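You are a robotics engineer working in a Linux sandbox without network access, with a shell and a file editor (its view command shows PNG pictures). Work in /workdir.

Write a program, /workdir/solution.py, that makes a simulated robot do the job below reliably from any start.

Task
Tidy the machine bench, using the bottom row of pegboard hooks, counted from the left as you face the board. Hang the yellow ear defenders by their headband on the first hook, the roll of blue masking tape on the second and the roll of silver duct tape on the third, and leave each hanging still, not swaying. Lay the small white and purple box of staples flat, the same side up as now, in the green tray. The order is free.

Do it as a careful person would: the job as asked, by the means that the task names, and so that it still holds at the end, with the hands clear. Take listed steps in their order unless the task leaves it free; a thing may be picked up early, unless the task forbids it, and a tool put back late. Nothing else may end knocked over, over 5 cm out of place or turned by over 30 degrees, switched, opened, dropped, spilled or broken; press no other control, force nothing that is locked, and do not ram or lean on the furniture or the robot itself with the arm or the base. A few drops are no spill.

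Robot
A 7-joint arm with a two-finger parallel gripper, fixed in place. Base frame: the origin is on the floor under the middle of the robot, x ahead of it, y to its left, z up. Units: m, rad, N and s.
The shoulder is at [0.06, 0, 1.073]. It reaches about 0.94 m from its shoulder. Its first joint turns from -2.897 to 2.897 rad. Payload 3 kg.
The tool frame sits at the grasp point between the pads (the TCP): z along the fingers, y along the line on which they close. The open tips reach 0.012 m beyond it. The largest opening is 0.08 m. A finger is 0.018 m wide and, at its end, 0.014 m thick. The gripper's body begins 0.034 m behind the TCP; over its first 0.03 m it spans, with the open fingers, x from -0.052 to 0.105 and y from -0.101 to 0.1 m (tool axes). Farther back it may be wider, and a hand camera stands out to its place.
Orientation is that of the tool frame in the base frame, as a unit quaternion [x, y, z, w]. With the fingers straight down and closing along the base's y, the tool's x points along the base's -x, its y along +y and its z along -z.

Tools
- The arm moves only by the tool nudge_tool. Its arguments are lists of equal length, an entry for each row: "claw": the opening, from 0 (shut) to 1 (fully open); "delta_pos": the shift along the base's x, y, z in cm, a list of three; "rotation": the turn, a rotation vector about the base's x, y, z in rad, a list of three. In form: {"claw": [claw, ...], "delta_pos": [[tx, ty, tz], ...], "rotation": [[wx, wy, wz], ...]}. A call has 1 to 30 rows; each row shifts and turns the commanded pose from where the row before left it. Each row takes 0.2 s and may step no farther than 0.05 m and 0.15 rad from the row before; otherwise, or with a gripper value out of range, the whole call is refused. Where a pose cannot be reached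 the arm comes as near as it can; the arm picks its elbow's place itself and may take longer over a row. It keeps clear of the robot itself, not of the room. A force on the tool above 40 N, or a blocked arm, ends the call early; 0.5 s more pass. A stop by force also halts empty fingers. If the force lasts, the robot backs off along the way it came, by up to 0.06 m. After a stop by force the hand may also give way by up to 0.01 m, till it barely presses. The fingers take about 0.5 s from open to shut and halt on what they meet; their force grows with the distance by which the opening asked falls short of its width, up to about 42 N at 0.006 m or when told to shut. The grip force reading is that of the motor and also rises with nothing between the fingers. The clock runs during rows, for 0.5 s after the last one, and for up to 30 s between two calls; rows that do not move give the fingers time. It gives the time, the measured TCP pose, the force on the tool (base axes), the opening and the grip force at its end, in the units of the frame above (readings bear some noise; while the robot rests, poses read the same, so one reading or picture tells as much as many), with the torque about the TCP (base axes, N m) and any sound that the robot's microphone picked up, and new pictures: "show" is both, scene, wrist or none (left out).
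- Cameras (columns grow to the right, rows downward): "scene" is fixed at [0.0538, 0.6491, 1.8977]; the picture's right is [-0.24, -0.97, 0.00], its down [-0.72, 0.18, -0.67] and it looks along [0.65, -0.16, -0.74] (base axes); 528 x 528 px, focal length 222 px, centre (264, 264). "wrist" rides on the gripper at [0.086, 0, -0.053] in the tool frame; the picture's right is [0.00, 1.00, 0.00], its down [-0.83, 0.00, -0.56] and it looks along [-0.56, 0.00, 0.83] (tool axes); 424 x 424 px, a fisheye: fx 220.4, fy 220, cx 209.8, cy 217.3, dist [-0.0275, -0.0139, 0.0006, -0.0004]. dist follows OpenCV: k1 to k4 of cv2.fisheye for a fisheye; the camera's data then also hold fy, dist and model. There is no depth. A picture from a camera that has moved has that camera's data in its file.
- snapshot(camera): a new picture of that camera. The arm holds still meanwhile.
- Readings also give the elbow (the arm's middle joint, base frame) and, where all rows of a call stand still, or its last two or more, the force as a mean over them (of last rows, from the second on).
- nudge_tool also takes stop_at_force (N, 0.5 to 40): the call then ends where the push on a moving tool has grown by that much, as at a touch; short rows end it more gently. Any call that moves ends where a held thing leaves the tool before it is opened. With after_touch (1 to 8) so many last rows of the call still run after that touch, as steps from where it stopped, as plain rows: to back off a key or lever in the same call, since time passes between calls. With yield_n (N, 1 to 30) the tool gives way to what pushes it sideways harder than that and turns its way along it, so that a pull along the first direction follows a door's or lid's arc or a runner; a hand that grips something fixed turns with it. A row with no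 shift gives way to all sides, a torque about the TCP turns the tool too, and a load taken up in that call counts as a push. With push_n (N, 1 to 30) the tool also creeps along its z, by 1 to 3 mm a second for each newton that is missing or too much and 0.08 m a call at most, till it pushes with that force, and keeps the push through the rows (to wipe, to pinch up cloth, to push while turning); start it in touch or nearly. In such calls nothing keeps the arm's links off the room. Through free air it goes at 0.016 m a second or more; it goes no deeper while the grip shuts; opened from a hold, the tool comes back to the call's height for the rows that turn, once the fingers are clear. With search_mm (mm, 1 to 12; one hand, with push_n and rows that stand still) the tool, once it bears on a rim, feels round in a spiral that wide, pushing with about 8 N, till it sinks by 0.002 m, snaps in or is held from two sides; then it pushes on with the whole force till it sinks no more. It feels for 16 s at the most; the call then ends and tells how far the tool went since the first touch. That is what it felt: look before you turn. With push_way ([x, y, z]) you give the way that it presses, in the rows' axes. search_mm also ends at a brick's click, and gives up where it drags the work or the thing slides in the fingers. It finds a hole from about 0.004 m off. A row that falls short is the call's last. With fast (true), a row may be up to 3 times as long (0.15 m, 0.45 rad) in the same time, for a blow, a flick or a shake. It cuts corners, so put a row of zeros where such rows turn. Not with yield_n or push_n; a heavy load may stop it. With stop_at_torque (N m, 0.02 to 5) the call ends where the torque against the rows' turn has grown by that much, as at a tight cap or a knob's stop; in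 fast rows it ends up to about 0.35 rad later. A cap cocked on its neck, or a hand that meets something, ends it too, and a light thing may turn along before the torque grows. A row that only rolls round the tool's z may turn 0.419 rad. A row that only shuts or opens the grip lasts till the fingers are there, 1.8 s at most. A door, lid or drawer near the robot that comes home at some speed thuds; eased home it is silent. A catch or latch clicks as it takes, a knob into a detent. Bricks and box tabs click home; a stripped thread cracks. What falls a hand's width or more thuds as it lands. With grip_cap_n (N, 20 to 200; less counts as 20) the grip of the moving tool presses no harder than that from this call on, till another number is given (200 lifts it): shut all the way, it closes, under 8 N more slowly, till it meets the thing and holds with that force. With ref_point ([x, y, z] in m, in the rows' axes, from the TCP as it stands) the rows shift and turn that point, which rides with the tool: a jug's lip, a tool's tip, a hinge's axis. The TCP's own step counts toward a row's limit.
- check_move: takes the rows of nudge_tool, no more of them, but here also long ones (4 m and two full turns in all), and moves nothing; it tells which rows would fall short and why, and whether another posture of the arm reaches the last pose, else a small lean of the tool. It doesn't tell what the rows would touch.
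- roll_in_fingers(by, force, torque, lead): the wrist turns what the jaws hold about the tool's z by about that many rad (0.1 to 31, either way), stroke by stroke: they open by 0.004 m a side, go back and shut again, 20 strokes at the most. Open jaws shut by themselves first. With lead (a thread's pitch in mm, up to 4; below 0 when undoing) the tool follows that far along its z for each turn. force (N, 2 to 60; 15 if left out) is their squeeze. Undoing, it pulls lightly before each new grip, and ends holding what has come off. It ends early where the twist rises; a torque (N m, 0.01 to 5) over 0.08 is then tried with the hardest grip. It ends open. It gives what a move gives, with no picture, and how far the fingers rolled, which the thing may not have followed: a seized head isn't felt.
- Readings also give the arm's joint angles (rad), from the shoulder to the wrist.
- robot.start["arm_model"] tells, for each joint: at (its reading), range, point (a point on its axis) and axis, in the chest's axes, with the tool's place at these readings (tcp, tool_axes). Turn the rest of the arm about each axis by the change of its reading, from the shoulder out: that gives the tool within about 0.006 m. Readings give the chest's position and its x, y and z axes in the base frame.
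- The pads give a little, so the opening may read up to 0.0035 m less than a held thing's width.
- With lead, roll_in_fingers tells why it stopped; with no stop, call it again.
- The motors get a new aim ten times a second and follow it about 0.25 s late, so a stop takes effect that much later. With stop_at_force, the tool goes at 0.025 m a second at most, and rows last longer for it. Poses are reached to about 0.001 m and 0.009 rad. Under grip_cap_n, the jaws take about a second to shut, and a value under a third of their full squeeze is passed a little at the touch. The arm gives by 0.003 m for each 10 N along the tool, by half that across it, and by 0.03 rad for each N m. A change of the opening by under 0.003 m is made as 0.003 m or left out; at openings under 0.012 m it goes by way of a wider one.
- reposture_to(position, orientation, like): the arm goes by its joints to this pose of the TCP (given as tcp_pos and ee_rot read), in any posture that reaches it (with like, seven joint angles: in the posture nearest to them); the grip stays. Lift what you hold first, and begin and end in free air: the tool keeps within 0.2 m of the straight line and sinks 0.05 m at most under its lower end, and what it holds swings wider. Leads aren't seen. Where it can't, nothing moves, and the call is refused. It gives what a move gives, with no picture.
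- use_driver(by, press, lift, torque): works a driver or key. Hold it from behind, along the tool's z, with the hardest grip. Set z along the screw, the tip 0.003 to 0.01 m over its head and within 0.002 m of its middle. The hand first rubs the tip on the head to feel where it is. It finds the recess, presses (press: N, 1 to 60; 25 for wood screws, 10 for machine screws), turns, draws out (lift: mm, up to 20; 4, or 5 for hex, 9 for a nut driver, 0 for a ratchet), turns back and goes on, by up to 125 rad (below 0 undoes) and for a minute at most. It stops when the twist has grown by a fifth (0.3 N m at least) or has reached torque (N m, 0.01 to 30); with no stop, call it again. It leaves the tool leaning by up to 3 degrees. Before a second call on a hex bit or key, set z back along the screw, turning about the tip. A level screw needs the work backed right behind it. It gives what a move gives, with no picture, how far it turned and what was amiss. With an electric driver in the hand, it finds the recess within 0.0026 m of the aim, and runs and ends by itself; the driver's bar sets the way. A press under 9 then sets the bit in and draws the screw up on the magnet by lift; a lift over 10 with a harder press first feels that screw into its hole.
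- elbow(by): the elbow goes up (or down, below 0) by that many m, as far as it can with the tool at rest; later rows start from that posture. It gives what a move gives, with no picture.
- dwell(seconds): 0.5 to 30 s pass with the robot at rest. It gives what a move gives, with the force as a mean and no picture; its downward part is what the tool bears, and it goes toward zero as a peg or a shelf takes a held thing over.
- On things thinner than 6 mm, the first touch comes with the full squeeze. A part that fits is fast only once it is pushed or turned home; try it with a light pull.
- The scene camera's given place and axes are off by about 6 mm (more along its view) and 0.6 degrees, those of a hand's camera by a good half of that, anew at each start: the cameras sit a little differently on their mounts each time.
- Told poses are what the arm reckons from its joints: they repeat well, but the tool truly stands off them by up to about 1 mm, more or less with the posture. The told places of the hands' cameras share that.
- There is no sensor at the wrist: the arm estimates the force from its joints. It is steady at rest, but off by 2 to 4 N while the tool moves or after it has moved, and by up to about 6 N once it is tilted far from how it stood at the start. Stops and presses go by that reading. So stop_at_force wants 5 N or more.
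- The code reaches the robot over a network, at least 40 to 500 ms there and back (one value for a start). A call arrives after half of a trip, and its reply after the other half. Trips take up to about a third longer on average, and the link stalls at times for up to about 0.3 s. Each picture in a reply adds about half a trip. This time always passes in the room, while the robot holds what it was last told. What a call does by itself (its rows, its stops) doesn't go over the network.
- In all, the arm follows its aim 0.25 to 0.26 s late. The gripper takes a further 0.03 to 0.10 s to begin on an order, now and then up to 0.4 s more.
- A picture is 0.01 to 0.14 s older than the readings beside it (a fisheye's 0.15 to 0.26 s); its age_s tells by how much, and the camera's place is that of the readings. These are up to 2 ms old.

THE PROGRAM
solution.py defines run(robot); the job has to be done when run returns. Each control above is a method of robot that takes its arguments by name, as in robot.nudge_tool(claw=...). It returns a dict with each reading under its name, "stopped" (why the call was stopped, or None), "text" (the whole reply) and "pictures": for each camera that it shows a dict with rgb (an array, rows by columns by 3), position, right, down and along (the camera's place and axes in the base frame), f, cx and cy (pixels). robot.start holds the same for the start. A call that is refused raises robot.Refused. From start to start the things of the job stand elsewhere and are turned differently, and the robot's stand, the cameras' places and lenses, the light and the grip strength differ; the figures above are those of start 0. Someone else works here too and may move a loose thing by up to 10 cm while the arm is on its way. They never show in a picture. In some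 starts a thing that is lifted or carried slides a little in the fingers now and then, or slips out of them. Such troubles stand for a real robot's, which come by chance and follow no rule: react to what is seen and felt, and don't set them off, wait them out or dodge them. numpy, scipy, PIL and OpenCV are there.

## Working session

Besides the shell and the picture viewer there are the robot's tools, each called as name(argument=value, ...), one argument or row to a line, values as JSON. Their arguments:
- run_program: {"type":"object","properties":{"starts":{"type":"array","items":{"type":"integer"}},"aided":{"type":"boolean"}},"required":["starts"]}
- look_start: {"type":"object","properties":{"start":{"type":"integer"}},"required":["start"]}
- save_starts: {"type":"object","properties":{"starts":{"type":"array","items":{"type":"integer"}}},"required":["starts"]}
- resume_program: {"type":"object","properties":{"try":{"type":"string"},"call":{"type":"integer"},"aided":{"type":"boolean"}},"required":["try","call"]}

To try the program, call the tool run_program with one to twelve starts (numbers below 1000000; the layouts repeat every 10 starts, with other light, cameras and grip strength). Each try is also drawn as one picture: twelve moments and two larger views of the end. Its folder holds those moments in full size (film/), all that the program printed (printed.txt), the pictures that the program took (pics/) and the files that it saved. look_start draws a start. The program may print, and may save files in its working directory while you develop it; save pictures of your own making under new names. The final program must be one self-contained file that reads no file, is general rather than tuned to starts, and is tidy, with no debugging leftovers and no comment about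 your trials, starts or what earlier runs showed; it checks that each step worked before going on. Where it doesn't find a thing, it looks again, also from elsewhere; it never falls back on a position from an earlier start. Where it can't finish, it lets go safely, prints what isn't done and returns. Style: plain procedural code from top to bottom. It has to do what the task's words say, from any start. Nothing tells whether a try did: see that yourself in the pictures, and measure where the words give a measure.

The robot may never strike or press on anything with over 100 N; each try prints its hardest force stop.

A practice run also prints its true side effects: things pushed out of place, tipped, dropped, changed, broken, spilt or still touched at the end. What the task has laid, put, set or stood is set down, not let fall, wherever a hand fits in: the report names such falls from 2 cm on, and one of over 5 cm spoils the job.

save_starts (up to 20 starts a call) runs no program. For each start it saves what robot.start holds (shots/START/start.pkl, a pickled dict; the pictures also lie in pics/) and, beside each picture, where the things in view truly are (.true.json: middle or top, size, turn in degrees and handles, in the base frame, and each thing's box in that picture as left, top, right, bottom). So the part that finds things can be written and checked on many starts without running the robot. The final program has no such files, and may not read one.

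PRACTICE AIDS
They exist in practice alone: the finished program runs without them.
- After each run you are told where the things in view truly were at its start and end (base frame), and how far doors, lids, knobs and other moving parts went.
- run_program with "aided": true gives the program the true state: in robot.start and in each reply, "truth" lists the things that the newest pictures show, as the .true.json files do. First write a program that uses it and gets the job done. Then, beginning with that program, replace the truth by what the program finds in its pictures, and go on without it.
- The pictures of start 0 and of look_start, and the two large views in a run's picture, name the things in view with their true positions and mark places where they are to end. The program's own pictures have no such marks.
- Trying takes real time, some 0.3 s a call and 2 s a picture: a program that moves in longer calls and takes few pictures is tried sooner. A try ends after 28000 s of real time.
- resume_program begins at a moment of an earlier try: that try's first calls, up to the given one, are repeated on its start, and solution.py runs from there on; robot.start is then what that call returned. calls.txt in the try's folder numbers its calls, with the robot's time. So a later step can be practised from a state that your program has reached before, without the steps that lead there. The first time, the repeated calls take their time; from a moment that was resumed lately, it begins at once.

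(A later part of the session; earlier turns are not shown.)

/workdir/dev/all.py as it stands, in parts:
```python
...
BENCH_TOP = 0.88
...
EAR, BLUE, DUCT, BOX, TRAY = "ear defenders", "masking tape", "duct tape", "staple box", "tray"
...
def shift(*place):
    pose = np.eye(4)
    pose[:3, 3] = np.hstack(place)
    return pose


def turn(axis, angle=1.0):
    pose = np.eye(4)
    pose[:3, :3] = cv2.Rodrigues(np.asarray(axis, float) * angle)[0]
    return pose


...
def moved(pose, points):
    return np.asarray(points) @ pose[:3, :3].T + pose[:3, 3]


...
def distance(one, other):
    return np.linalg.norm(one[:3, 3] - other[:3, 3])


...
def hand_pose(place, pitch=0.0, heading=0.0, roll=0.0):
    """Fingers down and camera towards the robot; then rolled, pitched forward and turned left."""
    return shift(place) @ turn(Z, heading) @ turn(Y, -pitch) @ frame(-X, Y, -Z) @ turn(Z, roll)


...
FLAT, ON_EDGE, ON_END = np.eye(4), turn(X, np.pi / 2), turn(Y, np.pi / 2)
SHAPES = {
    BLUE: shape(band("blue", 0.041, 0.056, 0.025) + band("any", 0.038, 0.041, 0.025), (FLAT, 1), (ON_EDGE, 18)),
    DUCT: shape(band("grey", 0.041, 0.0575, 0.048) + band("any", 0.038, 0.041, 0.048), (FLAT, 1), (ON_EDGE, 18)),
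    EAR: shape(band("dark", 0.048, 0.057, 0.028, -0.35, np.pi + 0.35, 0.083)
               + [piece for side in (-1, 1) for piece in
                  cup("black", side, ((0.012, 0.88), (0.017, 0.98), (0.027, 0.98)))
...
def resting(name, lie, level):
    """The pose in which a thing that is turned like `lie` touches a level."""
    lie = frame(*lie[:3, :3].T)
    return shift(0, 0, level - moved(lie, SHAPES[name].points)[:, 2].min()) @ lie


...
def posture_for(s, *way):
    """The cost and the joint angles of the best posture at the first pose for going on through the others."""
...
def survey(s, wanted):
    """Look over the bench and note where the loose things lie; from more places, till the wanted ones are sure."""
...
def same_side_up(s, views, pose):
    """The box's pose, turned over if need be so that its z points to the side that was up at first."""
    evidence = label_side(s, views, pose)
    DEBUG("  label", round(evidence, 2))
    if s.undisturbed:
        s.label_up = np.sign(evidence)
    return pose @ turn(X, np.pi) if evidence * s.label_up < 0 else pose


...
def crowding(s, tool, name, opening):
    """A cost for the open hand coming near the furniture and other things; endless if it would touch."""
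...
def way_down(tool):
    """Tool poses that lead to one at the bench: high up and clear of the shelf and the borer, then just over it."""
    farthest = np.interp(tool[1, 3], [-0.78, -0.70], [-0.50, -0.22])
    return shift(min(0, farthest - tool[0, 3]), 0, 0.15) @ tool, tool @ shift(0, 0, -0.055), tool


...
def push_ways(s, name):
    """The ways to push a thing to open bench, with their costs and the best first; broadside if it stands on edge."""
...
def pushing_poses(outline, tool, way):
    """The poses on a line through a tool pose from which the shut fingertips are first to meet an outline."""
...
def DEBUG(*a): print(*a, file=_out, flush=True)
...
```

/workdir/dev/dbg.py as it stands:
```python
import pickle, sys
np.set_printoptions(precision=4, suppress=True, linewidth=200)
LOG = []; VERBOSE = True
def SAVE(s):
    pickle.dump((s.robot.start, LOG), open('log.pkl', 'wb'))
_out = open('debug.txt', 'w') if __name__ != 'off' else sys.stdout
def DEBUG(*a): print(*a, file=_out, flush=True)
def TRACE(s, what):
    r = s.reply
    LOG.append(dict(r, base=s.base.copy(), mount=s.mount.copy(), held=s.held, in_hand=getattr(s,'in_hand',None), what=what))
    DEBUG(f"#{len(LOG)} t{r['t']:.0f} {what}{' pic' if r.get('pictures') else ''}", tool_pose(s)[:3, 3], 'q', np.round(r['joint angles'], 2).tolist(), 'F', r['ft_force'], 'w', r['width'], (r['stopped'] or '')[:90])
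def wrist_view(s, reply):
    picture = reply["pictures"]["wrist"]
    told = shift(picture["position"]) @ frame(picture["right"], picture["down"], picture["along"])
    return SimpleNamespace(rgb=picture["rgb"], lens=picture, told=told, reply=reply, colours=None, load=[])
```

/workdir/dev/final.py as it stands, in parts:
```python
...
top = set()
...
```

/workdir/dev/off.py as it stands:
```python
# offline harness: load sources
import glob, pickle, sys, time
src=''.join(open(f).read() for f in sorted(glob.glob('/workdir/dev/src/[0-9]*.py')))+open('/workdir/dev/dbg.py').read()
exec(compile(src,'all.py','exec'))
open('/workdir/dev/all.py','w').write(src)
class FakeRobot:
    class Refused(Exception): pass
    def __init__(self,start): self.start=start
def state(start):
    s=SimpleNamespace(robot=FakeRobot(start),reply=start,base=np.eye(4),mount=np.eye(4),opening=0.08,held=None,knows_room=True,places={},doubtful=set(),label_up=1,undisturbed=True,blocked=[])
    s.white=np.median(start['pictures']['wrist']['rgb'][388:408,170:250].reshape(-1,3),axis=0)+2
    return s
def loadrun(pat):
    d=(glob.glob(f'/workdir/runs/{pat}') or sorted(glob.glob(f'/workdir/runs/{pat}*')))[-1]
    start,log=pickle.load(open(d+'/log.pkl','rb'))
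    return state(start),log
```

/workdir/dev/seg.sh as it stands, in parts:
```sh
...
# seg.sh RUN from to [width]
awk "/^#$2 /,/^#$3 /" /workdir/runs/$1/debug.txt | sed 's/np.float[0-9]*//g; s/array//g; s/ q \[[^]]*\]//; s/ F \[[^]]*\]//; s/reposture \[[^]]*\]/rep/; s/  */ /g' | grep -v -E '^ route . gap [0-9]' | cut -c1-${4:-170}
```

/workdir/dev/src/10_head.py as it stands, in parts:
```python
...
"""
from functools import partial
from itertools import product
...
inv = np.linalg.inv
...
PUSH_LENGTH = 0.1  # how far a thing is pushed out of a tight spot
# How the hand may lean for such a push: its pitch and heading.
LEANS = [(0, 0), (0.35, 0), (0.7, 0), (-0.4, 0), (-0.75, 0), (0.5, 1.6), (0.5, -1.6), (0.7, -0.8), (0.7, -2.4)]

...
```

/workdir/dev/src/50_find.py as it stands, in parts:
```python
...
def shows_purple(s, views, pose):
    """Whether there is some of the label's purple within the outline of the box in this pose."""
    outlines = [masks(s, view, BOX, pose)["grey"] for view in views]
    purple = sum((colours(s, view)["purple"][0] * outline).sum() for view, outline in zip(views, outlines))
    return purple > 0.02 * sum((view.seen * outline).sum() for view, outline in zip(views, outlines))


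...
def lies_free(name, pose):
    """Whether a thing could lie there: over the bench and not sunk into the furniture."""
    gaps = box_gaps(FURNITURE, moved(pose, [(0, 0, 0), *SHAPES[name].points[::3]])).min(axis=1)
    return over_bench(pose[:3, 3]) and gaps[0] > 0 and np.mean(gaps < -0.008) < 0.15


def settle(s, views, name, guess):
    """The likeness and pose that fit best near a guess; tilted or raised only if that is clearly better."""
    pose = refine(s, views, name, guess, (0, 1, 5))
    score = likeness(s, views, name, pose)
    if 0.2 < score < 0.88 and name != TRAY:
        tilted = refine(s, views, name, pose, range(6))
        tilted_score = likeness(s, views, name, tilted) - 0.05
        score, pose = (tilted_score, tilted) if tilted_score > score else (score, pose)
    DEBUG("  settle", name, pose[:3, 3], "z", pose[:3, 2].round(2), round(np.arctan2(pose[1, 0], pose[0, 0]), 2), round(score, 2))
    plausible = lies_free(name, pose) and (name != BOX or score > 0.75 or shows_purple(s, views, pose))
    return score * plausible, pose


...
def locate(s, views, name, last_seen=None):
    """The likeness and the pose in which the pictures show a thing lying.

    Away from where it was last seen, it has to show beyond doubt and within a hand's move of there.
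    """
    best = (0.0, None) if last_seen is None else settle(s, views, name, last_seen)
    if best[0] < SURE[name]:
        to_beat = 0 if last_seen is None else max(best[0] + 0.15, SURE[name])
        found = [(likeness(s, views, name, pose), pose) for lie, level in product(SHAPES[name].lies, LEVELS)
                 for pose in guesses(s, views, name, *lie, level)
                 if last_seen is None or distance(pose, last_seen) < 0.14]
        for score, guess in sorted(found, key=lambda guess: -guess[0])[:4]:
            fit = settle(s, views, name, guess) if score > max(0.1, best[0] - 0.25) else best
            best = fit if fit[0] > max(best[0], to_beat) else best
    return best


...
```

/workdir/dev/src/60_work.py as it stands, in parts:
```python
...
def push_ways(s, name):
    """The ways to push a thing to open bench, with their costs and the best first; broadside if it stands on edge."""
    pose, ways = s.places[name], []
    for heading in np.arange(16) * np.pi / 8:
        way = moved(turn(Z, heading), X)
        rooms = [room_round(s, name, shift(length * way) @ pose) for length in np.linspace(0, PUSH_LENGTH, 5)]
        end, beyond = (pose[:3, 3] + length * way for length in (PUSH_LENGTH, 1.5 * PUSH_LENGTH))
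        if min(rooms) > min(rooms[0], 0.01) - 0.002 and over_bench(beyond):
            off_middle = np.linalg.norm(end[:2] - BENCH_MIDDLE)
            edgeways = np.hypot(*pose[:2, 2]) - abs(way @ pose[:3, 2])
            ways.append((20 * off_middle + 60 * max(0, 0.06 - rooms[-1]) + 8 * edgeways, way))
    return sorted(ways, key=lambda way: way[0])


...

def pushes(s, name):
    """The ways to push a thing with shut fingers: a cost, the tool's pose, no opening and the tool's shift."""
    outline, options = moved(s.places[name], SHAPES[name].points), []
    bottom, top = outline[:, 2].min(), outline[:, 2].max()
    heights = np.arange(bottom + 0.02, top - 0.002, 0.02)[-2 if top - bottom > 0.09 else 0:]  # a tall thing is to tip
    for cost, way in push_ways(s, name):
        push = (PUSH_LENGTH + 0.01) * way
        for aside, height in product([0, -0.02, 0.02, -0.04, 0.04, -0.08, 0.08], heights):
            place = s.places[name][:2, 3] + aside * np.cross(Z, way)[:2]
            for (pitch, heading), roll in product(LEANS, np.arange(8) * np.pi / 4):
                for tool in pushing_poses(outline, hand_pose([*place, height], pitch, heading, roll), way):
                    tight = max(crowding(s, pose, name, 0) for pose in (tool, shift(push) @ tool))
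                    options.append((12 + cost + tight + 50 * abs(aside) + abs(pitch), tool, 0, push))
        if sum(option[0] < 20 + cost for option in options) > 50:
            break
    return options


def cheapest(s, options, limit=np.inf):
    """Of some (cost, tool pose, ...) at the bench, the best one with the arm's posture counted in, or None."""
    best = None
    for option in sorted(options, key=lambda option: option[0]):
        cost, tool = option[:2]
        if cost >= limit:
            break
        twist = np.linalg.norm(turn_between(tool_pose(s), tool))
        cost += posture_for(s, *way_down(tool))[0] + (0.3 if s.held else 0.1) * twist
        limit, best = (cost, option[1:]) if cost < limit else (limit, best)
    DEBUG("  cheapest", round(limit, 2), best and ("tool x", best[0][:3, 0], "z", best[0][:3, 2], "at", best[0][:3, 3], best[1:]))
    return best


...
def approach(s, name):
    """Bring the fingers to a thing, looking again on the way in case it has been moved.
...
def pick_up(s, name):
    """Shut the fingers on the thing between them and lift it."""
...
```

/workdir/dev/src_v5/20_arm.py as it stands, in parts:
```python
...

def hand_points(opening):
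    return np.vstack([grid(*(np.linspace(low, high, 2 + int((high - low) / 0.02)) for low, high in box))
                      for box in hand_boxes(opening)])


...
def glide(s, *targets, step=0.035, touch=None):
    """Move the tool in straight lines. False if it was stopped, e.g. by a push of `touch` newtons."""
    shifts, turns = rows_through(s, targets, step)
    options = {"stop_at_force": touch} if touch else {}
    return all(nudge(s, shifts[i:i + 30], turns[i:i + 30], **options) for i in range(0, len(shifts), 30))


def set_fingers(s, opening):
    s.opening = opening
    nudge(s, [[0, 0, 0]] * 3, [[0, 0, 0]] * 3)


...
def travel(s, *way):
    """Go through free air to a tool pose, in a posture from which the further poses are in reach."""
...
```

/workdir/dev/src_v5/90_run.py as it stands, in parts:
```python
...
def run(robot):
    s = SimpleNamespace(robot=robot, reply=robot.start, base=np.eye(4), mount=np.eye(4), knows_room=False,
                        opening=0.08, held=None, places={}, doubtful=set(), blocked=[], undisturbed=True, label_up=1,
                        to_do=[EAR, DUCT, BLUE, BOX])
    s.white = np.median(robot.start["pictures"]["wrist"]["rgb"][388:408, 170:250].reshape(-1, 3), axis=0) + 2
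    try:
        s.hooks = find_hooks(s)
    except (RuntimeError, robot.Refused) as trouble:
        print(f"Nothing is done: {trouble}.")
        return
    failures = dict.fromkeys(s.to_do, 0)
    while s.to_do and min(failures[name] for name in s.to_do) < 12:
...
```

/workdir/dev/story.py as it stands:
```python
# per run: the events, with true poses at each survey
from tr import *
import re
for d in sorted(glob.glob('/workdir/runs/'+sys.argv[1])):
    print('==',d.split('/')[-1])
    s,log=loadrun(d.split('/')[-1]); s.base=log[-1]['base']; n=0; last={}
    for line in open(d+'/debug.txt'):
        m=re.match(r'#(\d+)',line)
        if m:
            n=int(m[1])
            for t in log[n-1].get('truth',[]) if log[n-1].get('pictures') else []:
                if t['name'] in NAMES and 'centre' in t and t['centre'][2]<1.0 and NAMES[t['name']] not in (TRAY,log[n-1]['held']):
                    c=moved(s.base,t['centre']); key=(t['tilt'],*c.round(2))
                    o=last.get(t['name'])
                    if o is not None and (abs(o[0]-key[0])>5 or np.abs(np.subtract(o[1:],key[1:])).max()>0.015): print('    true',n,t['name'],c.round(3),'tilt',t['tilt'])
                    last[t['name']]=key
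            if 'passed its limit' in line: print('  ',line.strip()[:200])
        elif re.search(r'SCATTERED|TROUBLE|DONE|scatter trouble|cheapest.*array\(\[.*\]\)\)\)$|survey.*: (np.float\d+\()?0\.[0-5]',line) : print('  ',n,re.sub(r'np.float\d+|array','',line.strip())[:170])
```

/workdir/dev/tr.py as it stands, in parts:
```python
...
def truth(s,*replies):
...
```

```bash
cd /workdir/dev; cat o1.txt o2.txt | grep -v '^grip' | cut -c1-150; cat o1.txt o2.txt | grep -c '^grip'
```

```text
none [-0.504, -0.619] [0.9, 0.4] ([-0.0, -0.5], [-0.11, 0.0])
none [-0.599, -0.593] [1.0, -0.1]
none [-0.534, -0.599] [-0.2, 1.0] ([-0.5, -0.4], [-0.1, 0.04])
none [-0.519, -0.61] [-1.0, 0.1] ([-0.0, -0.5], [-0.1, 0.04])
none [-0.488, -0.613] [-0.9, -0.4] ([-0.0, -0.5], [-0.11, 0.0])
none [-0.525, -0.605] [-0.8, 0.6] ([-0.0, -0.5], [-0.1, 0.04])
none [-0.552, -0.598] [-1.0, -0.1]
none [-0.472, -0.613] [-1.0, -0.1] ([-0.0, -0.5], [-0.1, 0.04])
none [-0.525, -0.626] [-1.0, -0.0] ([-0.0, -0.5], [-0.11, 0.0])
{'grip': 15, 'none': 9}
none [-0.504, -0.619] [0.9, 0.4] ([-0.0, -0.5], [-0.11, 0.0])
none [-0.599, -0.593] [1.0, -0.1]
none [-0.534, -0.599] [-0.2, 1.0] ([-0.5, -0.4], [-0.1, 0.04])
none [-0.519, -0.61] [-1.0, 0.1] ([-0.0, -0.5], [-0.11, 0.0])
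none [-0.525, -0.605] [-0.8, 0.6] ([-0.0, -0.5], [-0.11, 0.0])
{'none': 5, 'grip': 15}
none [-0.596, -0.594] [0.9, -0.5]
none [-0.561, -0.59] [-1.0, -0.3]
none [-0.506, -0.608] [1.0, -0.0] ([-0.0, -0.5], [-0.11, 0.0])
{'grip': 21, 'none': 3}
none [-0.596, -0.594] [0.9, -0.5]
none [-0.465, -0.626] [1.0, -0.0] ([-0.0, -0.5], [-0.11, 0.0])
none [-0.521, -0.612] [-0.4, 0.9] ([-0.0, -0.5], [-0.1, 0.04])
none [-0.556, -0.584] [-0.7, 0.8]
none [-0.577, -0.608] [0.9, -0.4]
none [-0.506, -0.608] [1.0, -0.0] ([-0.0, -0.5], [-0.11, 0.0])
{'none': 6, 'grip': 14}
24
```

```bash
cd /workdir/dev; cat > t56.py <<'EOF'
# which leans / heights give a reachable push in the hard spots?
from tr import *
import off, functools, collections
off.DEBUG=lambda *a:None
off.hand_points=functools.lru_cache(None)(hand_points)
run=sys.argv[1]
s,log=loadrun(run); s.base=log[-1]['base']; s.mount=log[-1]['mount']; s.reply=log[23]
tray=truth(s,*log[14:24])[TRAY]
L=[(0,0)]+[(p,h) for p in (0.3,0.5,0.75) for h in (-1.6,-2.0,-2.4,-2.8,3.14,2.4)]
for lie,x,y,dx,dy in eval(sys.argv[2]):
    P=shift(x,y,0)@turn(Z,np.arctan2(dy,dx))@resting(BOX,{'f':FLAT,'e':ON_EDGE}[lie],BENCH_TOP); s.places={TRAY:tray,BOX:P}
    outline=moved(P,SHAPES[BOX].points); ok=collections.Counter()
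    for cost,way in push_ways(s,BOX):
        if way[0]<-0.5 or way[1]<0.3: continue
        for aside,height,(p,h),roll in product([0,-.02,.02,-.04,.04],[0.9,0.91],L,np.arange(8)*np.pi/4):
            if ok[(p,h,height)]: continue
            place=P[:2,3]+aside*np.cross(Z,way)[:2]
            for tool in pushing_poses(outline,hand_pose([*place,height],p,h,roll),way):
                if crowding(s,tool,BOX,0)<99 and crowding(s,shift(.11*way)@tool,BOX,0)<99 and posture_for(s,*way_down(tool))[0]<99: ok[(p,h,height)]+=1
    print(lie,x,y,dx,dy,[k for k in ok if ok[k]],flush=True)
EOF
timeout 570 python t56.py 021_start69 "[('f',-.504,-.619,.9,.4),('f',-.599,-.593,1,-.1),('f',-.519,-.61,-1,.1),('f',-.552,-.598,-1,-.1),('f',-.472,-.613,-1,-.1),('f',-.534,-.599,-.2,1),('e',-.519,-.61,-1,.1),('e',-.525,-.605,-.8,.6)]" > o1.txt & timeout 570 python t56.py 021_start60 "[('f',-.596,-.594,.9,-.5),('f',-.561,-.59,-1,-.3),('f',-.506,-.608,1,0),('e',-.465,-.626,1,0),('e',-.521,-.612,-.4,.9),('e',-.556,-.584,-.7,.8),('e',-.506,-.608,1,0),('f',-.451,-.639,-.94,.33)]" > o2.txt; wait; cat o1.txt o2.txt | cut -c1-230
```

```text
f -0.504 -0.619 0.9 0.4 []
f -0.599 -0.593 1 -0.1 []
f -0.519 -0.61 -1 0.1 [(0.3, -2.8, 0.91), (0.3, 3.14, 0.91), (0.75, -2.0, 0.91)]
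f -0.552 -0.598 -1 -0.1 [(0.5, -2.8, 0.91), (0.75, -2.4, 0.91), (0.5, -1.6, 0.91)]
f -0.472 -0.613 -1 -0.1 [(0.3, -2.0, 0.91), (0.75, -2.0, 0.91), (0.3, -2.4, 0.91), (0.3, -2.8, 0.91), (0.3, 3.14, 0.91), (0.5, -2.0, 0.91)]
f -0.534 -0.599 -0.2 1 [(0.3, -2.4, 0.91), (0.3, -2.8, 0.91), (0.5, -2.4, 0.91), (0.3, 3.14, 0.91), (0.5, -2.4, 0.9), (0.75, -2.0, 0.91)]
e -0.519 -0.61 -1 0.1 []
e -0.525 -0.605 -0.8 0.6 []
f -0.596 -0.594 0.9 -0.5 [(0.3, -2.8, 0.91), (0.3, 3.14, 0.91), (0.5, -2.8, 0.91), (0.5, 3.14, 0.91), (0.5, 3.14, 0.9), (0.3, -2.4, 0.91), (0.3, 2.4, 0.91), (0.5, -1.6, 0.91)]
f -0.561 -0.59 -1 -0.3 [(0.3, -2.8, 0.91), (0.3, 3.14, 0.91), (0.5, -2.8, 0.91), (0.3, -2.4, 0.91), (0.3, -1.6, 0.91), (0.3, -2.0, 0.91), (0.5, -1.6, 0.91), (0.5, -2.4, 0.91), (0.5, -2.0, 0.91), (0.5, -2.4, 0.9), (0.3, -2.0, 0.9),
f -0.506 -0.608 1 0 [(0.75, -2.0, 0.91), (0.3, -2.0, 0.91), (0.3, -2.4, 0.91), (0.5, -2.0, 0.91), (0.3, -2.8, 0.91), (0.3, 3.14, 0.91), (0.5, -2.4, 0.91), (0.75, -2.4, 0.91)]
e -0.465 -0.626 1 0 []
e -0.521 -0.612 -0.4 0.9 []
e -0.556 -0.584 -0.7 0.8 [(0.5, -2.4, 0.91)]
e -0.506 -0.608 1 0 []
f -0.451 -0.639 -0.94 0.33 [(0.5, -1.6, 0.9), (0.3, -1.6, 0.91), (0.5, -1.6, 0.91), (0.5, -2.0, 0.91), (0.75, -1.6, 0.91)]
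```

```bash
cd /workdir/dev; python - <<'EOF'
def sub(p,a,b):
    t=open(p).read(); assert t.count(a)==1,(p,a,t.count(a)); open(p,'w').write(t.replace(a,b))
sub('src/10_head.py','(0.7, -0.8), (0.7, -2.4)]','(0.75, -2.0), (0.5, -2.4)]')
t=open('src/60_work.py').read()
a=t.index('def pushes(s, name):'); b=t.index('def cheapest')
t=t[:a]+'''def pushing_heights(bottom, top):
    """The heights for a push, each with a cost. A tall thing is to tip over; a low one can be caught at its top."""
    heights = [(0, height) for height in np.arange(bottom + 0.02, top - 0.002, 0.02)]
    return heights[-2:] if top - bottom > 0.09 else heights + [(3, top + 0.005)] * int(top - bottom < 0.05)


def pushes(s, name):
    """The ways to push a thing with shut fingers: a cost, the tool's pose, no opening and the tool's shift."""
    outline, options = moved(s.places[name], SHAPES[name].points), []
    heights = pushing_heights(outline[:, 2].min(), outline[:, 2].max())
    for cost, way in push_ways(s, name):
        push = (PUSH_LENGTH + 0.01) * way
        for aside, (extra, height) in product([0, -0.02, 0.02, -0.04, 0.04, -0.08, 0.08], heights):
            place = s.places[name][:2, 3] + aside * np.cross(Z, way)[:2]
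            for (pitch, heading), roll in product(LEANS, np.arange(8) * np.pi / 4):
                for tool in pushing_poses(outline, hand_pose([*place, height], pitch, heading, roll), way):
                    tight = max(crowding(s, pose, name, 0) for pose in (tool, shift(push) @ tool))
                    options.append((12 + cost + extra + tight + 50 * abs(aside) + abs(pitch), tool, 0, push))
        if sum(option[0] < 20 + cost for option in options) > 100:
            break
    return options


'''+t[b:]
open('src/60_work.py','w').write(t)
sub('src/20_arm.py','def hand_points(opening):','@cache\ndef hand_points(opening):')
sub('src/10_head.py','from functools import partial','from functools import cache, partial')
EOF
cat > d_tray_tail.py <<'EOF'


_put_away = put_away
def put_away(s, name):
    """dev: only the box; first drop it beside the tray"""
    if name != BOX: raise SystemExit
    if s.undisturbed:
        rng = np.random.default_rng(int(s.robot.start['pictures']['wrist']['rgb'].sum()))
        survey(s, {BOX, TRAY}); approach(s, BOX); pick_up(s, BOX)
        for _ in range(3000):
            P = shift(rng.uniform(-0.56, -0.42), rng.uniform(-0.635, -0.605), 0.985) @ turn(Z, rng.choice([0, np.pi]) + rng.normal() * 0.25)
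            T = P @ inv(s.in_hand)
            if posture_for(s, shift(0, 0, 0.08) @ T, T)[0] < 5: break
        travel(s, shift(0, 0, 0.08) @ T, T); glide(s, T, step=0.01)
        s.held = None; set_fingers(s, 0.06); DEBUG("SCATTERED", P[:3, 3])
        raise RuntimeError("dev drop")
    _put_away(s, name)
def check_hooks(s): pass
EOF
sed 's/to_do=\[EAR, DUCT, BLUE, BOX\]/to_do=[EAR, DUCT, BLUE, BOX]/' src/90_run.py > d_tray.py; grep -v 'raise SystemExit' d_tray_tail.py | sed 's/    if s.undisturbed:/    if name == BOX and not hasattr(s, "dropped"):\n        s.dropped = True/; /def check_hooks/d' >> d_tray.py; ./build.sh d_tray.py; python -V; python final.py /tmp/f.py; grep -n "hand_points(" src/*.py | cut -c1-140
```

```text
Python 3.13.15
unused globals []
1316 lines
src/20_arm.py:86:def hand_points(opening):
src/20_arm.py:104:    outline = hand_points(0.08)
src/60_work.py:50:    hand = np.vstack([moved(pose, hand_points(opening)) for pose in way_down(tool)])
src/60_work.py:229:            gap = box_gaps(FURNITURE, moved(way[-1], hand_points(0.04))).min()
```

run_program(
  starts=[209,200,201,202,204,219],
  aided=true,
)

```text
start 209: the program ran to its end; ended at 580 s after 221 calls; force stops 0; side effects: none; picture: runs/029_start209/film.png
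truly, at the start (base frame, m): ear defenders middle [0.681, -0.077, 0.921], turned -67.0 degrees; bottom left pegboard hook top [0.827, 0.418, 1.503], turned -90.0 degrees; masking tape middle [0.327, 0.128, 0.892], turned 122.0 degrees; bottom second pegboard hook top [0.843, 0.164, 1.502], turned -90.0 degrees; duct tape middle [0.315, -0.058, 0.904], turned -31.0 degrees; bottom third pegboard hook top [0.827, -0.064, 1.503], turned -90.0 degrees; staple box middle [0.577, 0.28, 0.892], turned -86.0 degrees; offcuts tray inside top [0.39, -0.32, 0.928], turned 90.0 degrees; putty jar middle [0.819, 0.037, 1.335], turned -89.0 degrees; putty jar middle [0.819, 0.118, 1.335], turned -94.0 degrees; putty jar middle [0.818, 0.199, 1.335], turned -96.0 degrees; putty jar middle [0.818, 0.284, 1.335], turned -91.0 degrees
truly, at the end (base frame, m): ear defenders middle [0.822, 0.423, 1.418], turned -93.0 degrees; bottom left pegboard hook top [0.827, 0.418, 1.503], turned -90.0 degrees; masking tape middle [0.844, 0.165, 1.465], turned -99.0 degrees; bottom second pegboard hook top [0.843, 0.164, 1.502], turned -90.0 degrees; duct tape middle [0.827, -0.064, 1.465], turned -85.0 degrees; bottom third pegboard hook top [0.827, -0.064, 1.503], turned -90.0 degrees; staple box middle [0.379, -0.294, 0.94], turned -163.0 degrees; offcuts tray inside top [0.389, -0.311, 0.928], turned 90.0 degrees; putty jar middle [0.818, 0.199, 1.335], turned -96.0 degrees; putty jar middle [0.819, 0.118, 1.335], turned -94.0 degrees; putty jar middle [0.818, 0.284, 1.335], turned -91.0 degrees; putty jar middle [0.819, 0.037, 1.335], turned -89.0 degrees; masking tape middle [0.853, 0.037, 1.669], turned 79.0 degrees; masking tape middle [0.854, 0.418, 1.668], turned 80.0 degrees
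truly, parts that move: borer switch turns from -24 (shut) to 24 (open) degrees: -24 at the start, -24 to -24 on the way, -24 at the end; borer quill slides from 0 (shut) to 50 (open) mm: -0 at the start, -0 to -0 on the way, -0 at the end; borer spindle turns from 0 (shut) to 360 (open) degrees: 0 at the start, 0 to 0 on the way, 0 at the end; nailer contact tip slides from 0 (shut) to 6 (open) mm: -0 at the start, -0 to -0 on the way, -0 at the end; nailer trigger slides from 0 (shut) to 8 (open) mm: -0 at the start, -0 to -0 on the way, -0 at the end; borer feed lever turns from 0 (shut) to 60 (open) degrees: -0 at the start, -0 to -0 on the way, -0 at the end
Trouble: dev drop.
All is done.

start 200: the program ran to its end; ended at 723 s after 250 calls; force stops 0; side effects: none; picture: runs/029_start200/film.png
truly, at the start (base frame, m): ear defenders middle [0.629, 0.322, 0.921], turned 141.0 degrees; bottom left pegboard hook top [0.36, 0.81, 1.503], turned -45.0 degrees; masking tape middle [0.383, 0.39, 0.892], turned 108.0 degrees; bottom second pegboard hook top [0.551, 0.642, 1.502], turned -45.0 degrees; duct tape middle [0.351, 0.17, 0.904], turned 33.0 degrees; bottom third pegboard hook top [0.701, 0.468, 1.503], turned -45.0 degrees; staple box middle [0.499, 0.197, 0.892], turned 133.0 degrees; offcuts tray inside top [0.573, -0.021, 0.928], turned 135.0 degrees; borer quill middle [0.746, 0.011, 1.114], slid to -0.0 (shut 0.0, open 0.05); borer spindle middle [0.746, 0.011, 1.018], turned to 0.0 degrees (shut 0.0, open 360.0); offcuts tray middle [0.573, -0.021, 0.96], turned 135.0 degrees; masking tape middle [0.899, 0.307, 1.465], turned 124.0 degrees; putty jar middle [0.624, 0.535, 1.335], turned -44.0 degrees
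truly, at the end (base frame, m): ear defenders middle [0.352, 0.802, 1.419], turned -44.0 degrees; bottom left pegboard hook top [0.36, 0.81, 1.503], turned -45.0 degrees; masking tape middle [0.551, 0.643, 1.465], turned -46.0 degrees; bottom second pegboard hook top [0.551, 0.642, 1.502], turned -45.0 degrees; duct tape middle [0.701, 0.469, 1.466], turned 133.0 degrees; bottom third pegboard hook top [0.701, 0.468, 1.503], turned -45.0 degrees; putty jar middle [0.509, 0.649, 1.335], turned -51.0 degrees; putty jar middle [0.566, 0.592, 1.335], turned -49.0 degrees; putty jar middle [0.449, 0.708, 1.335], turned -46.0 degrees; putty jar middle [0.624, 0.535, 1.335], turned -44.0 degrees; masking tape middle [0.647, 0.558, 1.669], turned 124.0 degrees; masking tape middle [0.379, 0.829, 1.668], turned 125.0 degrees
truly, parts that move: borer quill slides from 0 (shut) to 50 (open) mm: -0 at the start, -0 to -0 on the way, -0 at the end; borer spindle turns from 0 (shut) to 360 (open) degrees: 0 at the start, 0 to 0 on the way, 0 at the end; borer switch turns from -24 (shut) to 24 (open) degrees: -24 at the start, -24 to -24 on the way, -24 at the end; borer feed lever turns from 0 (shut) to 60 (open) degrees: -0 at the start, -0 to -0 on the way, -0 at the end; nailer contact tip slides from 0 (shut) to 6 (open) mm: -0 at the start, -0 to -0 on the way, -0 at the end; nailer trigger slides from 0 (shut) to 8 (open) mm: -0 at the start, -0 to -0 on the way, -0 at the end
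Trouble: dev drop.
Trouble: the staple box slipped out of the fingers.
All is done.

start 201: the program ran to its end; ended at 563 s after 209 calls; force stops 0; side effects: none; picture: runs/029_start201/film.png
truly, at the start (base frame, m): ear defenders middle [0.723, -0.243, 0.921], turned 35.0 degrees; bottom left pegboard hook top [0.877, 0.268, 1.503], turned -90.0 degrees; masking tape middle [0.455, -0.027, 0.892], turned -56.0 degrees; bottom second pegboard hook top [0.893, 0.014, 1.502], turned -90.0 degrees; duct tape middle [0.396, -0.196, 0.904], turned -16.0 degrees; bottom third pegboard hook top [0.877, -0.214, 1.503], turned -90.0 degrees; staple box middle [0.62, 0.027, 0.892], turned 85.0 degrees; offcuts tray inside top [0.44, -0.47, 0.928], turned 90.0 degrees; putty jar middle [0.869, -0.032, 1.335], turned -94.0 degrees; putty jar middle [0.869, -0.113, 1.335], turned -89.0 degrees; putty jar middle [0.868, 0.049, 1.335], turned -96.0 degrees; putty jar middle [0.868, 0.134, 1.335], turned -91.0 degrees
truly, at the end (base frame, m): ear defenders middle [0.866, 0.267, 1.419], turned -83.0 degrees; bottom left pegboard hook top [0.877, 0.268, 1.503], turned -90.0 degrees; masking tape middle [0.894, 0.014, 1.464], turned 88.0 degrees; bottom second pegboard hook top [0.893, 0.014, 1.502], turned -90.0 degrees; duct tape middle [0.877, -0.214, 1.466], turned 79.0 degrees; bottom third pegboard hook top [0.877, -0.214, 1.503], turned -90.0 degrees; staple box middle [0.464, -0.451, 0.94], turned 17.0 degrees; offcuts tray inside top [0.44, -0.47, 0.928], turned 90.0 degrees; putty jar middle [0.868, 0.049, 1.335], turned -96.0 degrees; putty jar middle [0.869, -0.032, 1.335], turned -94.0 degrees; putty jar middle [0.868, 0.134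, 1.335], turned -91.0 degrees; putty jar middle [0.869, -0.113, 1.335], turned -89.0 degrees; masking tape middle [0.903, -0.113, 1.669], turned 79.0 degrees; masking tape middle [0.904, 0.268, 1.668], turned 80.0 degrees
truly, parts that move: borer switch turns from -24 (shut) to 24 (open) degrees: -24 at the start, -24 to -24 on the way, -24 at the end; borer quill slides from 0 (shut) to 50 (open) mm: -0 at the start, -0 to -0 on the way, -0 at the end; borer spindle turns from 0 (shut) to 360 (open) degrees: 0 at the start, 0 to 0 on the way, 0 at the end; nailer contact tip slides from 0 (shut) to 6 (open) mm: -0 at the start, -0 to -0 on the way, -0 at the end; nailer trigger slides from 0 (shut) to 8 (open) mm: -0 at the start, -0 to -0 on the way, -0 at the end; borer feed lever turns from 0 (shut) to 60 (open) degrees: -0 at the start, -0 to -0 on the way, -0 at the end
Trouble: dev drop.
All is done.

start 202: the program ran to its end; ended at 1260 s after 372 calls; force stops 0; side effects: none; picture: runs/029_start202/film.png
truly, at the start (base frame, m): ear defenders middle [0.516, 0.332, 0.921], turned 45.0 degrees; bottom left pegboard hook top [0.324, 0.845, 1.503], turned -45.0 degrees; masking tape middle [0.233, 0.378, 0.892], turned 72.0 degrees; bottom second pegboard hook top [0.516, 0.677, 1.502], turned -45.0 degrees; duct tape middle [0.301, 0.12, 0.904], turned -157.0 degrees; bottom third pegboard hook top [0.665, 0.504, 1.503], turned -45.0 degrees; staple box middle [0.378, 0.277, 0.892], turned -13.0 degrees; offcuts tray inside top [0.537, 0.014, 0.928], turned 135.0 degrees; borer feed lever middle [0.721, -0.062, 1.324], turned to -0.0 degrees (shut 0.0, open 60.0); borer quill middle [0.711, 0.046, 1.114], slid to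 -0.0 (shut 0.0, open 0.05); borer spindle middle [0.711, 0.046, 1.018], turned to 0.0 degrees (shut 0.0, open 360.0); offcuts tray middle [0.537, 0.014, 0.96], turned 135.0 degrees
truly, at the end (base frame, m): ear defenders middle [0.315, 0.843, 1.418], turned -46.0 degrees; bottom left pegboard hook top [0.324, 0.845, 1.503], turned -45.0 degrees; masking tape middle [0.515, 0.678, 1.465], turned 146.0 degrees; bottom second pegboard hook top [0.516, 0.677, 1.502], turned -45.0 degrees; duct tape middle [0.667, 0.505, 1.466], turned 142.0 degrees; bottom third pegboard hook top [0.665, 0.504, 1.503], turned -45.0 degrees; staple box middle [0.329, 0.054, 0.892], turned 80.0 degrees; offcuts tray inside top [0.543, 0.007, 0.928], turned 134.0 degrees; putty jar middle [0.588, 0.57, 1.335], turned -44.0 degrees; putty jar middle [0.531, 0.627, 1.335], turned -49.0 degrees; putty jar middle [0.473, 0.684, 1.335], turned -51.0 degrees; borer quill middle [0.711, 0.046, 1.114], slid to -0.0 (shut 0.0, open 0.05); light rail moulding middle [0.375, 0.643, 0.905], turned 135.0 degrees; cabinet bottom offcut middle [0.375, 0.643, 0.889], turned 135.0 degrees; borer spindle middle [0.711, 0.046, 1.018], turned to 0.0 degrees (shut 0.0, open 360.0); putty jar middle [0.413, 0.744, 1.335], turned -46.0 degrees
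truly, parts that move: borer feed lever turns from 0 (shut) to 60 (open) degrees: -0 at the start, -0 to -0 on the way, -0 at the end; borer quill slides from 0 (shut) to 50 (open) mm: -0 at the start, -0 to -0 on the way, -0 at the end; borer spindle turns from 0 (shut) to 360 (open) degrees: 0 at the start, 0 to 0 on the way, 0 at the end; borer switch turns from -24 (shut) to 24 (open) degrees: -24 at the start, -24 to -24 on the way, -24 at the end; nailer contact tip slides from 0 (shut) to 6 (open) mm: -0 at the start, -0 to -0 on the way, -0 at the end; nailer trigger slides from 0 (shut) to 8 (open) mm: -0 at the start, -0 to -0 on the way, -0 at the end
Trouble: the ear defenders slipped out of the fingers.
Trouble: the duct tape slipped out of the fingers.
Trouble: dev drop.
Trouble: there is no room for the hand at the staple box.
Trouble: there is no room for the hand at the staple box.
Trouble: there is no room for the hand at the staple box.
Trouble: there is no room for the hand at the staple box.
Trouble: there is no room for the hand at the staple box.
Trouble: there is no room for the hand at the staple box.
Trouble: there is no room for the hand at the staple box.
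Trouble: there is no room for the hand at the staple box.
Trouble: there is no room for the hand at the staple box.
Trouble: there is no room for the hand at the staple box.
Trouble: there is no room for the hand at the staple box.
Not done: staple box.

start 204: the program ran to its end; ended at 805 s after 319 calls; force stops 0; side effects: none; picture: runs/029_start204/film.png
truly, at the start (base frame, m): ear defenders middle [0.661, -0.095, 0.921], turned 82.0 degrees; bottom left pegboard hook top [0.827, 0.418, 1.503], turned -90.0 degrees; masking tape middle [0.331, 0.151, 0.892], turned 11.0 degrees; bottom second pegboard hook top [0.843, 0.164, 1.502], turned -90.0 degrees; duct tape middle [0.414, -0.065, 0.904], turned 55.0 degrees; bottom third pegboard hook top [0.827, -0.064, 1.503], turned -90.0 degrees; staple box middle [0.8, 0.073, 0.892], turned 170.0 degrees; offcuts tray inside top [0.39, -0.32, 0.928], turned 90.0 degrees; putty jar middle [0.819, 0.037, 1.335], turned -89.0 degrees; putty jar middle [0.819, 0.118, 1.335], turned -94.0 degrees; putty jar middle [0.818, 0.199, 1.335], turned -96.0 degrees; putty jar middle [0.818, 0.284, 1.335], turned -91.0 degrees
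truly, at the end (base frame, m): ear defenders middle [0.822, 0.423, 1.418], turned -93.0 degrees; bottom left pegboard hook top [0.827, 0.418, 1.503], turned -90.0 degrees; masking tape middle [0.843, 0.164, 1.465], turned 91.0 degrees; bottom second pegboard hook top [0.843, 0.164, 1.502], turned -90.0 degrees; duct tape middle [0.827, -0.064, 1.466], turned 87.0 degrees; bottom third pegboard hook top [0.827, -0.064, 1.503], turned -90.0 degrees; staple box middle [0.38, -0.302, 0.94], turned -163.0 degrees; offcuts tray inside top [0.39, -0.32, 0.928], turned 90.0 degrees; putty jar middle [0.818, 0.199, 1.335], turned -96.0 degrees; putty jar middle [0.819, 0.118, 1.335], turned -94.0 degrees; putty jar middle [0.818, 0.284, 1.335], turned -91.0 degrees; putty jar middle [0.819, 0.037, 1.335], turned -89.0 degrees; masking tape middle [0.853, 0.037, 1.669], turned 79.0 degrees; masking tape middle [0.854, 0.418, 1.668], turned 80.0 degrees
truly, parts that move: borer quill slides from 0 (shut) to 50 (open) mm: -0 at the start, -0 to -0 on the way, -0 at the end; borer spindle turns from 0 (shut) to 360 (open) degrees: 0 at the start, 0 to 0 on the way, 0 at the end; nailer contact tip slides from 0 (shut) to 6 (open) mm: -0 at the start, -0 to -0 on the way, -0 at the end; nailer trigger slides from 0 (shut) to 8 (open) mm: -0 at the start, -0 to -0 on the way, -0 at the end; borer feed lever turns from 0 (shut) to 60 (open) degrees: -0 at the start, -0 to -0 on the way, -0 at the end
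Trouble: the duct tape slipped out of the fingers.
Trouble: the duct tape slipped out of the fingers.
Trouble: the duct tape slipped out of the fingers.
Trouble: the masking tape slipped out of the fingers.
Trouble: the masking tape slipped out of the fingers.
Trouble: the staple box slipped out of the fingers.
Trouble: the staple box slipped out of the fingers.
Trouble: the duct tape slipped out of the fingers.
All is done.

start 219: the program ran to its end; ended at 1684 s after 605 calls; force stops 0; side effects: staple box was dropped, not set down; staple box was let fall 7 cm into its place; picture: runs/029_start219/film.png
truly, at the start (base frame, m): ear defenders middle [0.681, -0.077, 0.921], turned -67.0 degrees; bottom left pegboard hook top [0.827, 0.418, 1.503], turned -90.0 degrees; masking tape middle [0.327, 0.128, 0.892], turned 122.0 degrees; bottom second pegboard hook top [0.843, 0.164, 1.502], turned -90.0 degrees; duct tape middle [0.315, -0.058, 0.904], turned -31.0 degrees; bottom third pegboard hook top [0.827, -0.064, 1.503], turned -90.0 degrees; staple box middle [0.577, 0.28, 0.892], turned -86.0 degrees; offcuts tray inside top [0.39, -0.32, 0.928], turned 90.0 degrees; putty jar middle [0.819, 0.037, 1.335], turned -89.0 degrees; putty jar middle [0.819, 0.118, 1.335], turned -94.0 degrees; putty jar middle [0.818, 0.199, 1.335], turned -96.0 degrees; putty jar middle [0.818, 0.284, 1.335], turned -91.0 degrees
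truly, at the end (base frame, m): ear defenders middle [0.823, 0.423, 1.418], turned -91.0 degrees; bottom left pegboard hook top [0.827, 0.418, 1.503], turned -90.0 degrees; masking tape middle [0.844, 0.164, 1.465], turned -99.0 degrees; bottom second pegboard hook top [0.843, 0.164, 1.502], turned -90.0 degrees; duct tape middle [0.828, -0.064, 1.466], turned 78.0 degrees; bottom third pegboard hook top [0.827, -0.064, 1.503], turned -90.0 degrees; staple box middle [0.436, -0.125, 0.892], turned -19.0 degrees; offcuts tray inside top [0.384, -0.332, 0.928], turned 88.0 degrees; offcuts tray middle [0.384, -0.332, 0.96], turned 88.0 degrees; borer quill middle [0.535, -0.42, 1.114], slid to -0.0 (shut 0.0, open 0.05); borer spindle middle [0.535, -0.42, 1.018], turned to 0.0 degrees (shut 0.0, open 360.0); borer switch middle [0.475, -0.42, 1.236], turned to -24.0 degrees (shut -24.0, open 24.0); borer feed lever middle [0.466, -0.504, 1.324], turned to -0.0 degrees (shut 0.0, open 60.0)
truly, parts that move: borer switch turns from -24 (shut) to 24 (open) degrees: -24 at the start, -24 to -24 on the way, -24 at the end; borer quill slides from 0 (shut) to 50 (open) mm: -0 at the start, -0 to -0 on the way, -0 at the end; borer spindle turns from 0 (shut) to 360 (open) degrees: 0 at the start, 0 to 0 on the way, 0 at the end; nailer contact tip slides from 0 (shut) to 6 (open) mm: -0 at the start, -0 to -0 on the way, -0 at the end; nailer trigger slides from 0 (shut) to 8 (open) mm: -0 at the start, -0 to -0 on the way, -0 at the end; borer feed lever turns from 0 (shut) to 60 (open) degrees: -0 at the start, -0 to -0 on the way, -0 at the end
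Trouble: dev drop.
Trouble: lost sight of the staple box.
Trouble: lost sight of the staple box.
Trouble: lost sight of the staple box.
Trouble: lost sight of the staple box.
Trouble: lost sight of the staple box.
Trouble: lost sight of the staple box.
Trouble: lost sight of the staple box.
Trouble: lost sight of the staple box.
Trouble: lost sight of the staple box.
Trouble: lost sight of the staple box.
Trouble: lost sight of the staple box.
Not done: staple box.
```

```bash
cd /workdir/dev; python story.py '029_start2[01][29]' 2>&1 | grep -v -E 'DONE (ear|duct|mask)' | awk '/^==/{n=0} {if(n++<14)print}' | cut -c1-175; n=$(grep -n "TROUBLE lost" ../runs/029_start219/debug.txt | head -1 | cut -d: -f1); sed -n "$((n-22)),${n}p" ../runs/029_start219/debug.txt | sed 's/np.float[0-9]*//g; s/array//g; s/ q \[[^]]*\]//; s/ F \[[^]]*\]//; s/reposture \[[^]]*\]/rep/; s/  */ /g' | grep -v -E 'route|rep ' | cut -c1-170
```

```text
== 029_start202
   33 TROUBLE the ear defenders slipped out of the fingers
    true 37 ear defenders [-0.268 -0.549  0.921] tilt 0
   80 TROUBLE the duct tape slipped out of the fingers
   158 SCATTERED [-0.4318 -0.6261  0.985 ]
   158 TROUBLE dev drop
    true 162 staple box [-0.432 -0.625  0.892] tilt 0
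   169 cheapest 18.85 ('tool x', ([-0.02  ,  0.9406, -0.339 ]), 'z', ([-0.3535, -0.3238, -0.8776]), 'at', ([-0.3528, -0.6382,  0.9   ]), (0, ([-0.1016,  0.0421,  0.    ])))
    true 180 staple box [-0.524 -0.601  0.892] tilt 0
   187 cheapest 18.67 ('tool x', ([-0.6755,  0.7374,  0.    ]), 'z', ([-0.3535, -0.3238, -0.8776]), 'at', ([-0.5941, -0.5829,  0.9   ]), (0, ([0.11, 0.  , 0.  ])))
    true 198 staple box [-0.472 -0.62   0.892] tilt 0
   205 cheapest 19.82 ('tool x', ([-0.02  ,  0.9406, -0.339 ]), 'z', ([-0.3535, -0.3238, -0.8776]), 'at', ([-0.3918, -0.6108,  0.9   ]), (0, ([-0.1016,  0.0421,  0.    ])))
    true 216 staple box [-0.546 -0.622  0.892] tilt 0
   223 cheapest 22.23 ('tool x', ([-0.6755,  0.7374,  0.    ]), 'z', ([-0.3535, -0.3238, -0.8776]), 'at', ([-0.5537, -0.584 ,  0.9   ]), (0, ([0.11, 0.  , 0.  ])))
== 029_start209
    true 54 duct tape [-0.513 -0.58   0.904] tilt 0
   121 SCATTERED [-0.5135 -0.6238  0.985 ]
   121 TROUBLE dev drop
    true 125 staple box [-0.514 -0.567  0.93 ] tilt 90
   132 survey {'staple box': (0.55), 'tray': (0.95)}
   139 survey {'staple box': (0.55), 'tray': (0.95)}
    true 163 staple box [-0.401 -0.429  0.93 ] tilt 90
    true 187 staple box [-0.4   -0.5    0.892] tilt 0
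    true 213 staple box [-0.498 -0.787  0.94 ] tilt 0
   214 DONE staple box
== 029_start219
   114 SCATTERED [-0.4417 -0.6188  0.985 ]
   114 TROUBLE dev drop
    true 118 staple box [-0.441 -0.618  0.892] tilt 0
   125 survey {'staple box': (0.54), 'tray': (0.95)}
   132 survey {'staple box': (0.54), 'tray': (0.95)}
   139 survey {'staple box': (0.54), 'tray': (0.95)}
   147 survey {'staple box': (0.56), 'tray': (0.95)}
   147 cheapest 18.26 ('tool x', ([-0.6755,  0.7374,  0.    ]), 'z', ([-0.3535, -0.3238, -0.8776]), 'at', ([-0.5025, -0.5762,  0.9   ]), (0, ([0.11, 0.  , 0.  ])))
   152 TROUBLE lost sight of the staple box
   163 survey {'staple box': (0.55), 'tray': (0.95)}
   170 survey {'staple box': (0.55), 'tray': (0.95)}
   177 survey {'staple box': (0.55), 'tray': (0.95)}
   185 survey {'staple box': (0.58), 'tray': (0.95)}
#147 t314 nudge pic [-0.2497 -0.4499 1.1199] w 0.08 
 settle staple box [-0.4405 -0.6162 0.8925] z [0. 0. 1.] 2.82 0.71
 settle staple box [-0.4405 -0.6144 0.9 ] z [0.34 0.94 0. ] 2.8 0.69
 label 2.95
 survey {'staple box': (0.56), 'tray': (0.95)}
 cheapest 14 None
 cheapest 18.26 ('tool x', ([-0.6755, 0.7374, 0. ]), 'z', ([-0.3535, -0.3238, -0.8776]), 'at', ([-0.5025, -0.5762, 0.9 ]), (0, ([0.11, 0. , 0. ])))
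#149 t348 nudge [-0.5026 -0.5764 1.05 ] w 0.0 
#150 t349 nudge pic [-0.5026 -0.5764 1.05 ] w 0.0 
 settle staple box [-0.4405 -0.6189 0.8925] z [0. 0. 1.] 2.82 0.8
 label 2.16
#151 t354 nudge [-0.4826 -0.5608 0.9479] w 0.0 
#152 t355 nudge pic [-0.483 -0.5609 0.9483] w 0.0 
 settle staple box [-0.4405 -0.6196 0.8925] z [0. 0. 1.] 2.82 0.71
 settle staple box [-0.477 -0.614 0.9 ] z [ 0.96 -0.28 0. ] 1.29 0.27
 settle staple box [-0.4402 -0.62 0.8925] z [0. 0. 1.] -0.31 0.71
 settle staple box [-0.4762 -0.5822 0.9 ] z [ 1. -0.06 0. ] 1.51 0.16
TROUBLE lost sight of the staple box
```

```bash
cd /workdir/dev; python - <<'EOF'
def sub(p,a,b):
    t=open(p).read(); assert t.count(a)==1,(p,a,t.count(a)); open(p,'w').write(t.replace(a,b))
sub('src/50_find.py','def settle(s, views, name, guess):','def settle(s, views, name, guess, known=False):')
sub('src/50_find.py','''    plausible = lies_free(name, pose) and (name != BOX or score > 0.75 or shows_purple(s, views, pose))
    return score * plausible, pose
''','''    unmistakable = name != BOX or score > 0.75 or known and distance(pose, guess) < 0.01
    return score * (lies_free(name, pose) and (unmistakable or shows_purple(s, views, pose))), pose
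''')
sub('src/50_find.py','else settle(s, views, name, last_seen)','else settle(s, views, name, last_seen, known=True)')
sub('src/60_work.py','60 * max(0, 0.06 - rooms[-1])','60 * max(0, 0.1 - rooms[-1])')
EOF
cat > t57.py <<'EOF'
# options per way for the box positions of the ping-pong
from tr import *
import off
off.DEBUG=lambda *a:None
s,log=loadrun('029_start202'); s.base=log[-1]['base']; s.mount=log[-1]['mount']; s.reply=log[168]
for n in eval(sys.argv[1]):
    s.places=truth(s,*log[n-1:n+4]); s.places={k:s.places[k] for k in (BOX,TRAY)}
    P=s.places[BOX]; print(n,P[:2,3].round(3),P[:2,0].round(2)); o=pushes(s,BOX)
    for c,w in push_ways(s,BOX):
        f=sorted([a for a in o if np.allclose(a[3],0.11*w) and a[0]<40],key=lambda a:a[0])[:60]
        f=sorted([(a[0]+posture_for(s,*way_down(a[1]))[0],a) for a in f],key=lambda a:a[0])
        if f and f[0][0]<99: t,a=f[0]; print('  way',w[:2].round(2),'cost %.1f total %.1f'%(c,t),'z',a[1][2,3].round(3),'aside',round(np.cross(w,(a[1]-P)[:3,3])[2],3),'lean',a[1][:2,2].round(1))
EOF
python t57.py '(162,198)' > o1.txt & python t57.py '(180,216)' > o2.txt; wait; cat o1.txt o2.txt
```

```text
162 [-0.432 -0.625] [1.   0.04]
  way [0.71 0.71] cost 1.9 total 26.7 z 0.91 aside 0.04 lean [-0.  -0.5]
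  way [-0.71  0.71] cost 3.5 total 22.5 z 0.91 aside -0.04 lean [-0.4 -0.3]
  way [0.92 0.38] cost 4.5 total 24.2 z 0.9 aside 0.04 lean [0. 0.]
  way [-0.92  0.38] cost 6.2 total 22.2 z 0.9 aside -0.04 lean [-0.3 -0.6]
  way [1. 0.] cost 7.6 total 23.9 z 0.9 aside 0.02 lean [-0.  -0.5]
  way [-1.  0.] cost 9.1 total 24.7 z 0.9 aside -0.02 lean [-0.3 -0.6]
198 [-0.472 -0.62 ] [0.99 0.12]
  way [0.92 0.38] cost 4.3 total 24.5 z 0.91 aside 0.04 lean [-0.3 -0.6]
  way [-0.92  0.38] cost 6.5 total 23.6 z 0.9 aside -0.04 lean [-0.4  0. ]
  way [1. 0.] cost 7.4 total 25.8 z 0.91 aside 0.02 lean [-0.3 -0.6]
  way [-1.  0.] cost 9.3 total 24.4 z 0.9 aside -0.02 lean [-0.3 -0.6]
180 [-0.524 -0.601] [1.   0.09]
  way [0.71 0.71] cost 2.0 total 23.8 z 0.91 aside -0.02 lean [-0.  -0.5]
  way [0.38 0.92] cost 2.4 total 24.1 z 0.91 aside -0.02 lean [-0.  -0.5]
  way [0.92 0.38] cost 3.1 total 22.9 z 0.91 aside 0.02 lean [-0.3 -0.6]
  way [0. 1.] cost 3.1 total 24.9 z 0.91 aside -0.0 lean [-0.  -0.5]
  way [-0.38  0.92] cost 3.9 total 24.4 z 0.91 aside 0.0 lean [-0.  -0.5]
  way [-0.71  0.71] cost 4.6 total 24.3 z 0.91 aside -0.04 lean [-0.4 -0.3]
  way [-0.92  0.38] cost 5.8 total 21.2 z 0.9 aside -0.04 lean [-0.3 -0.6]
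216 [-0.546 -0.622] [0.86 0.52]
  way [-0.38  0.92] cost 4.5 total 29.7 z 0.91 aside -0.04 lean [-0.  -0.5]
  way [-0.71  0.71] cost 5.2 total 26.7 z 0.91 aside -0.04 lean [-0.  -0.5]
  way [-0.92  0.38] cost 6.9 total 24.0 z 0.9 aside -0.04 lean [-0.  -0.5]
  way [1. 0.] cost 9.0 total 25.0 z 0.9 aside 0.04 lean [-0.3 -0.6]
  way [-0.92 -0.38] cost 11.5 total 27.5 z 0.9 aside -0.04 lean [-0.3 -0.6]
```

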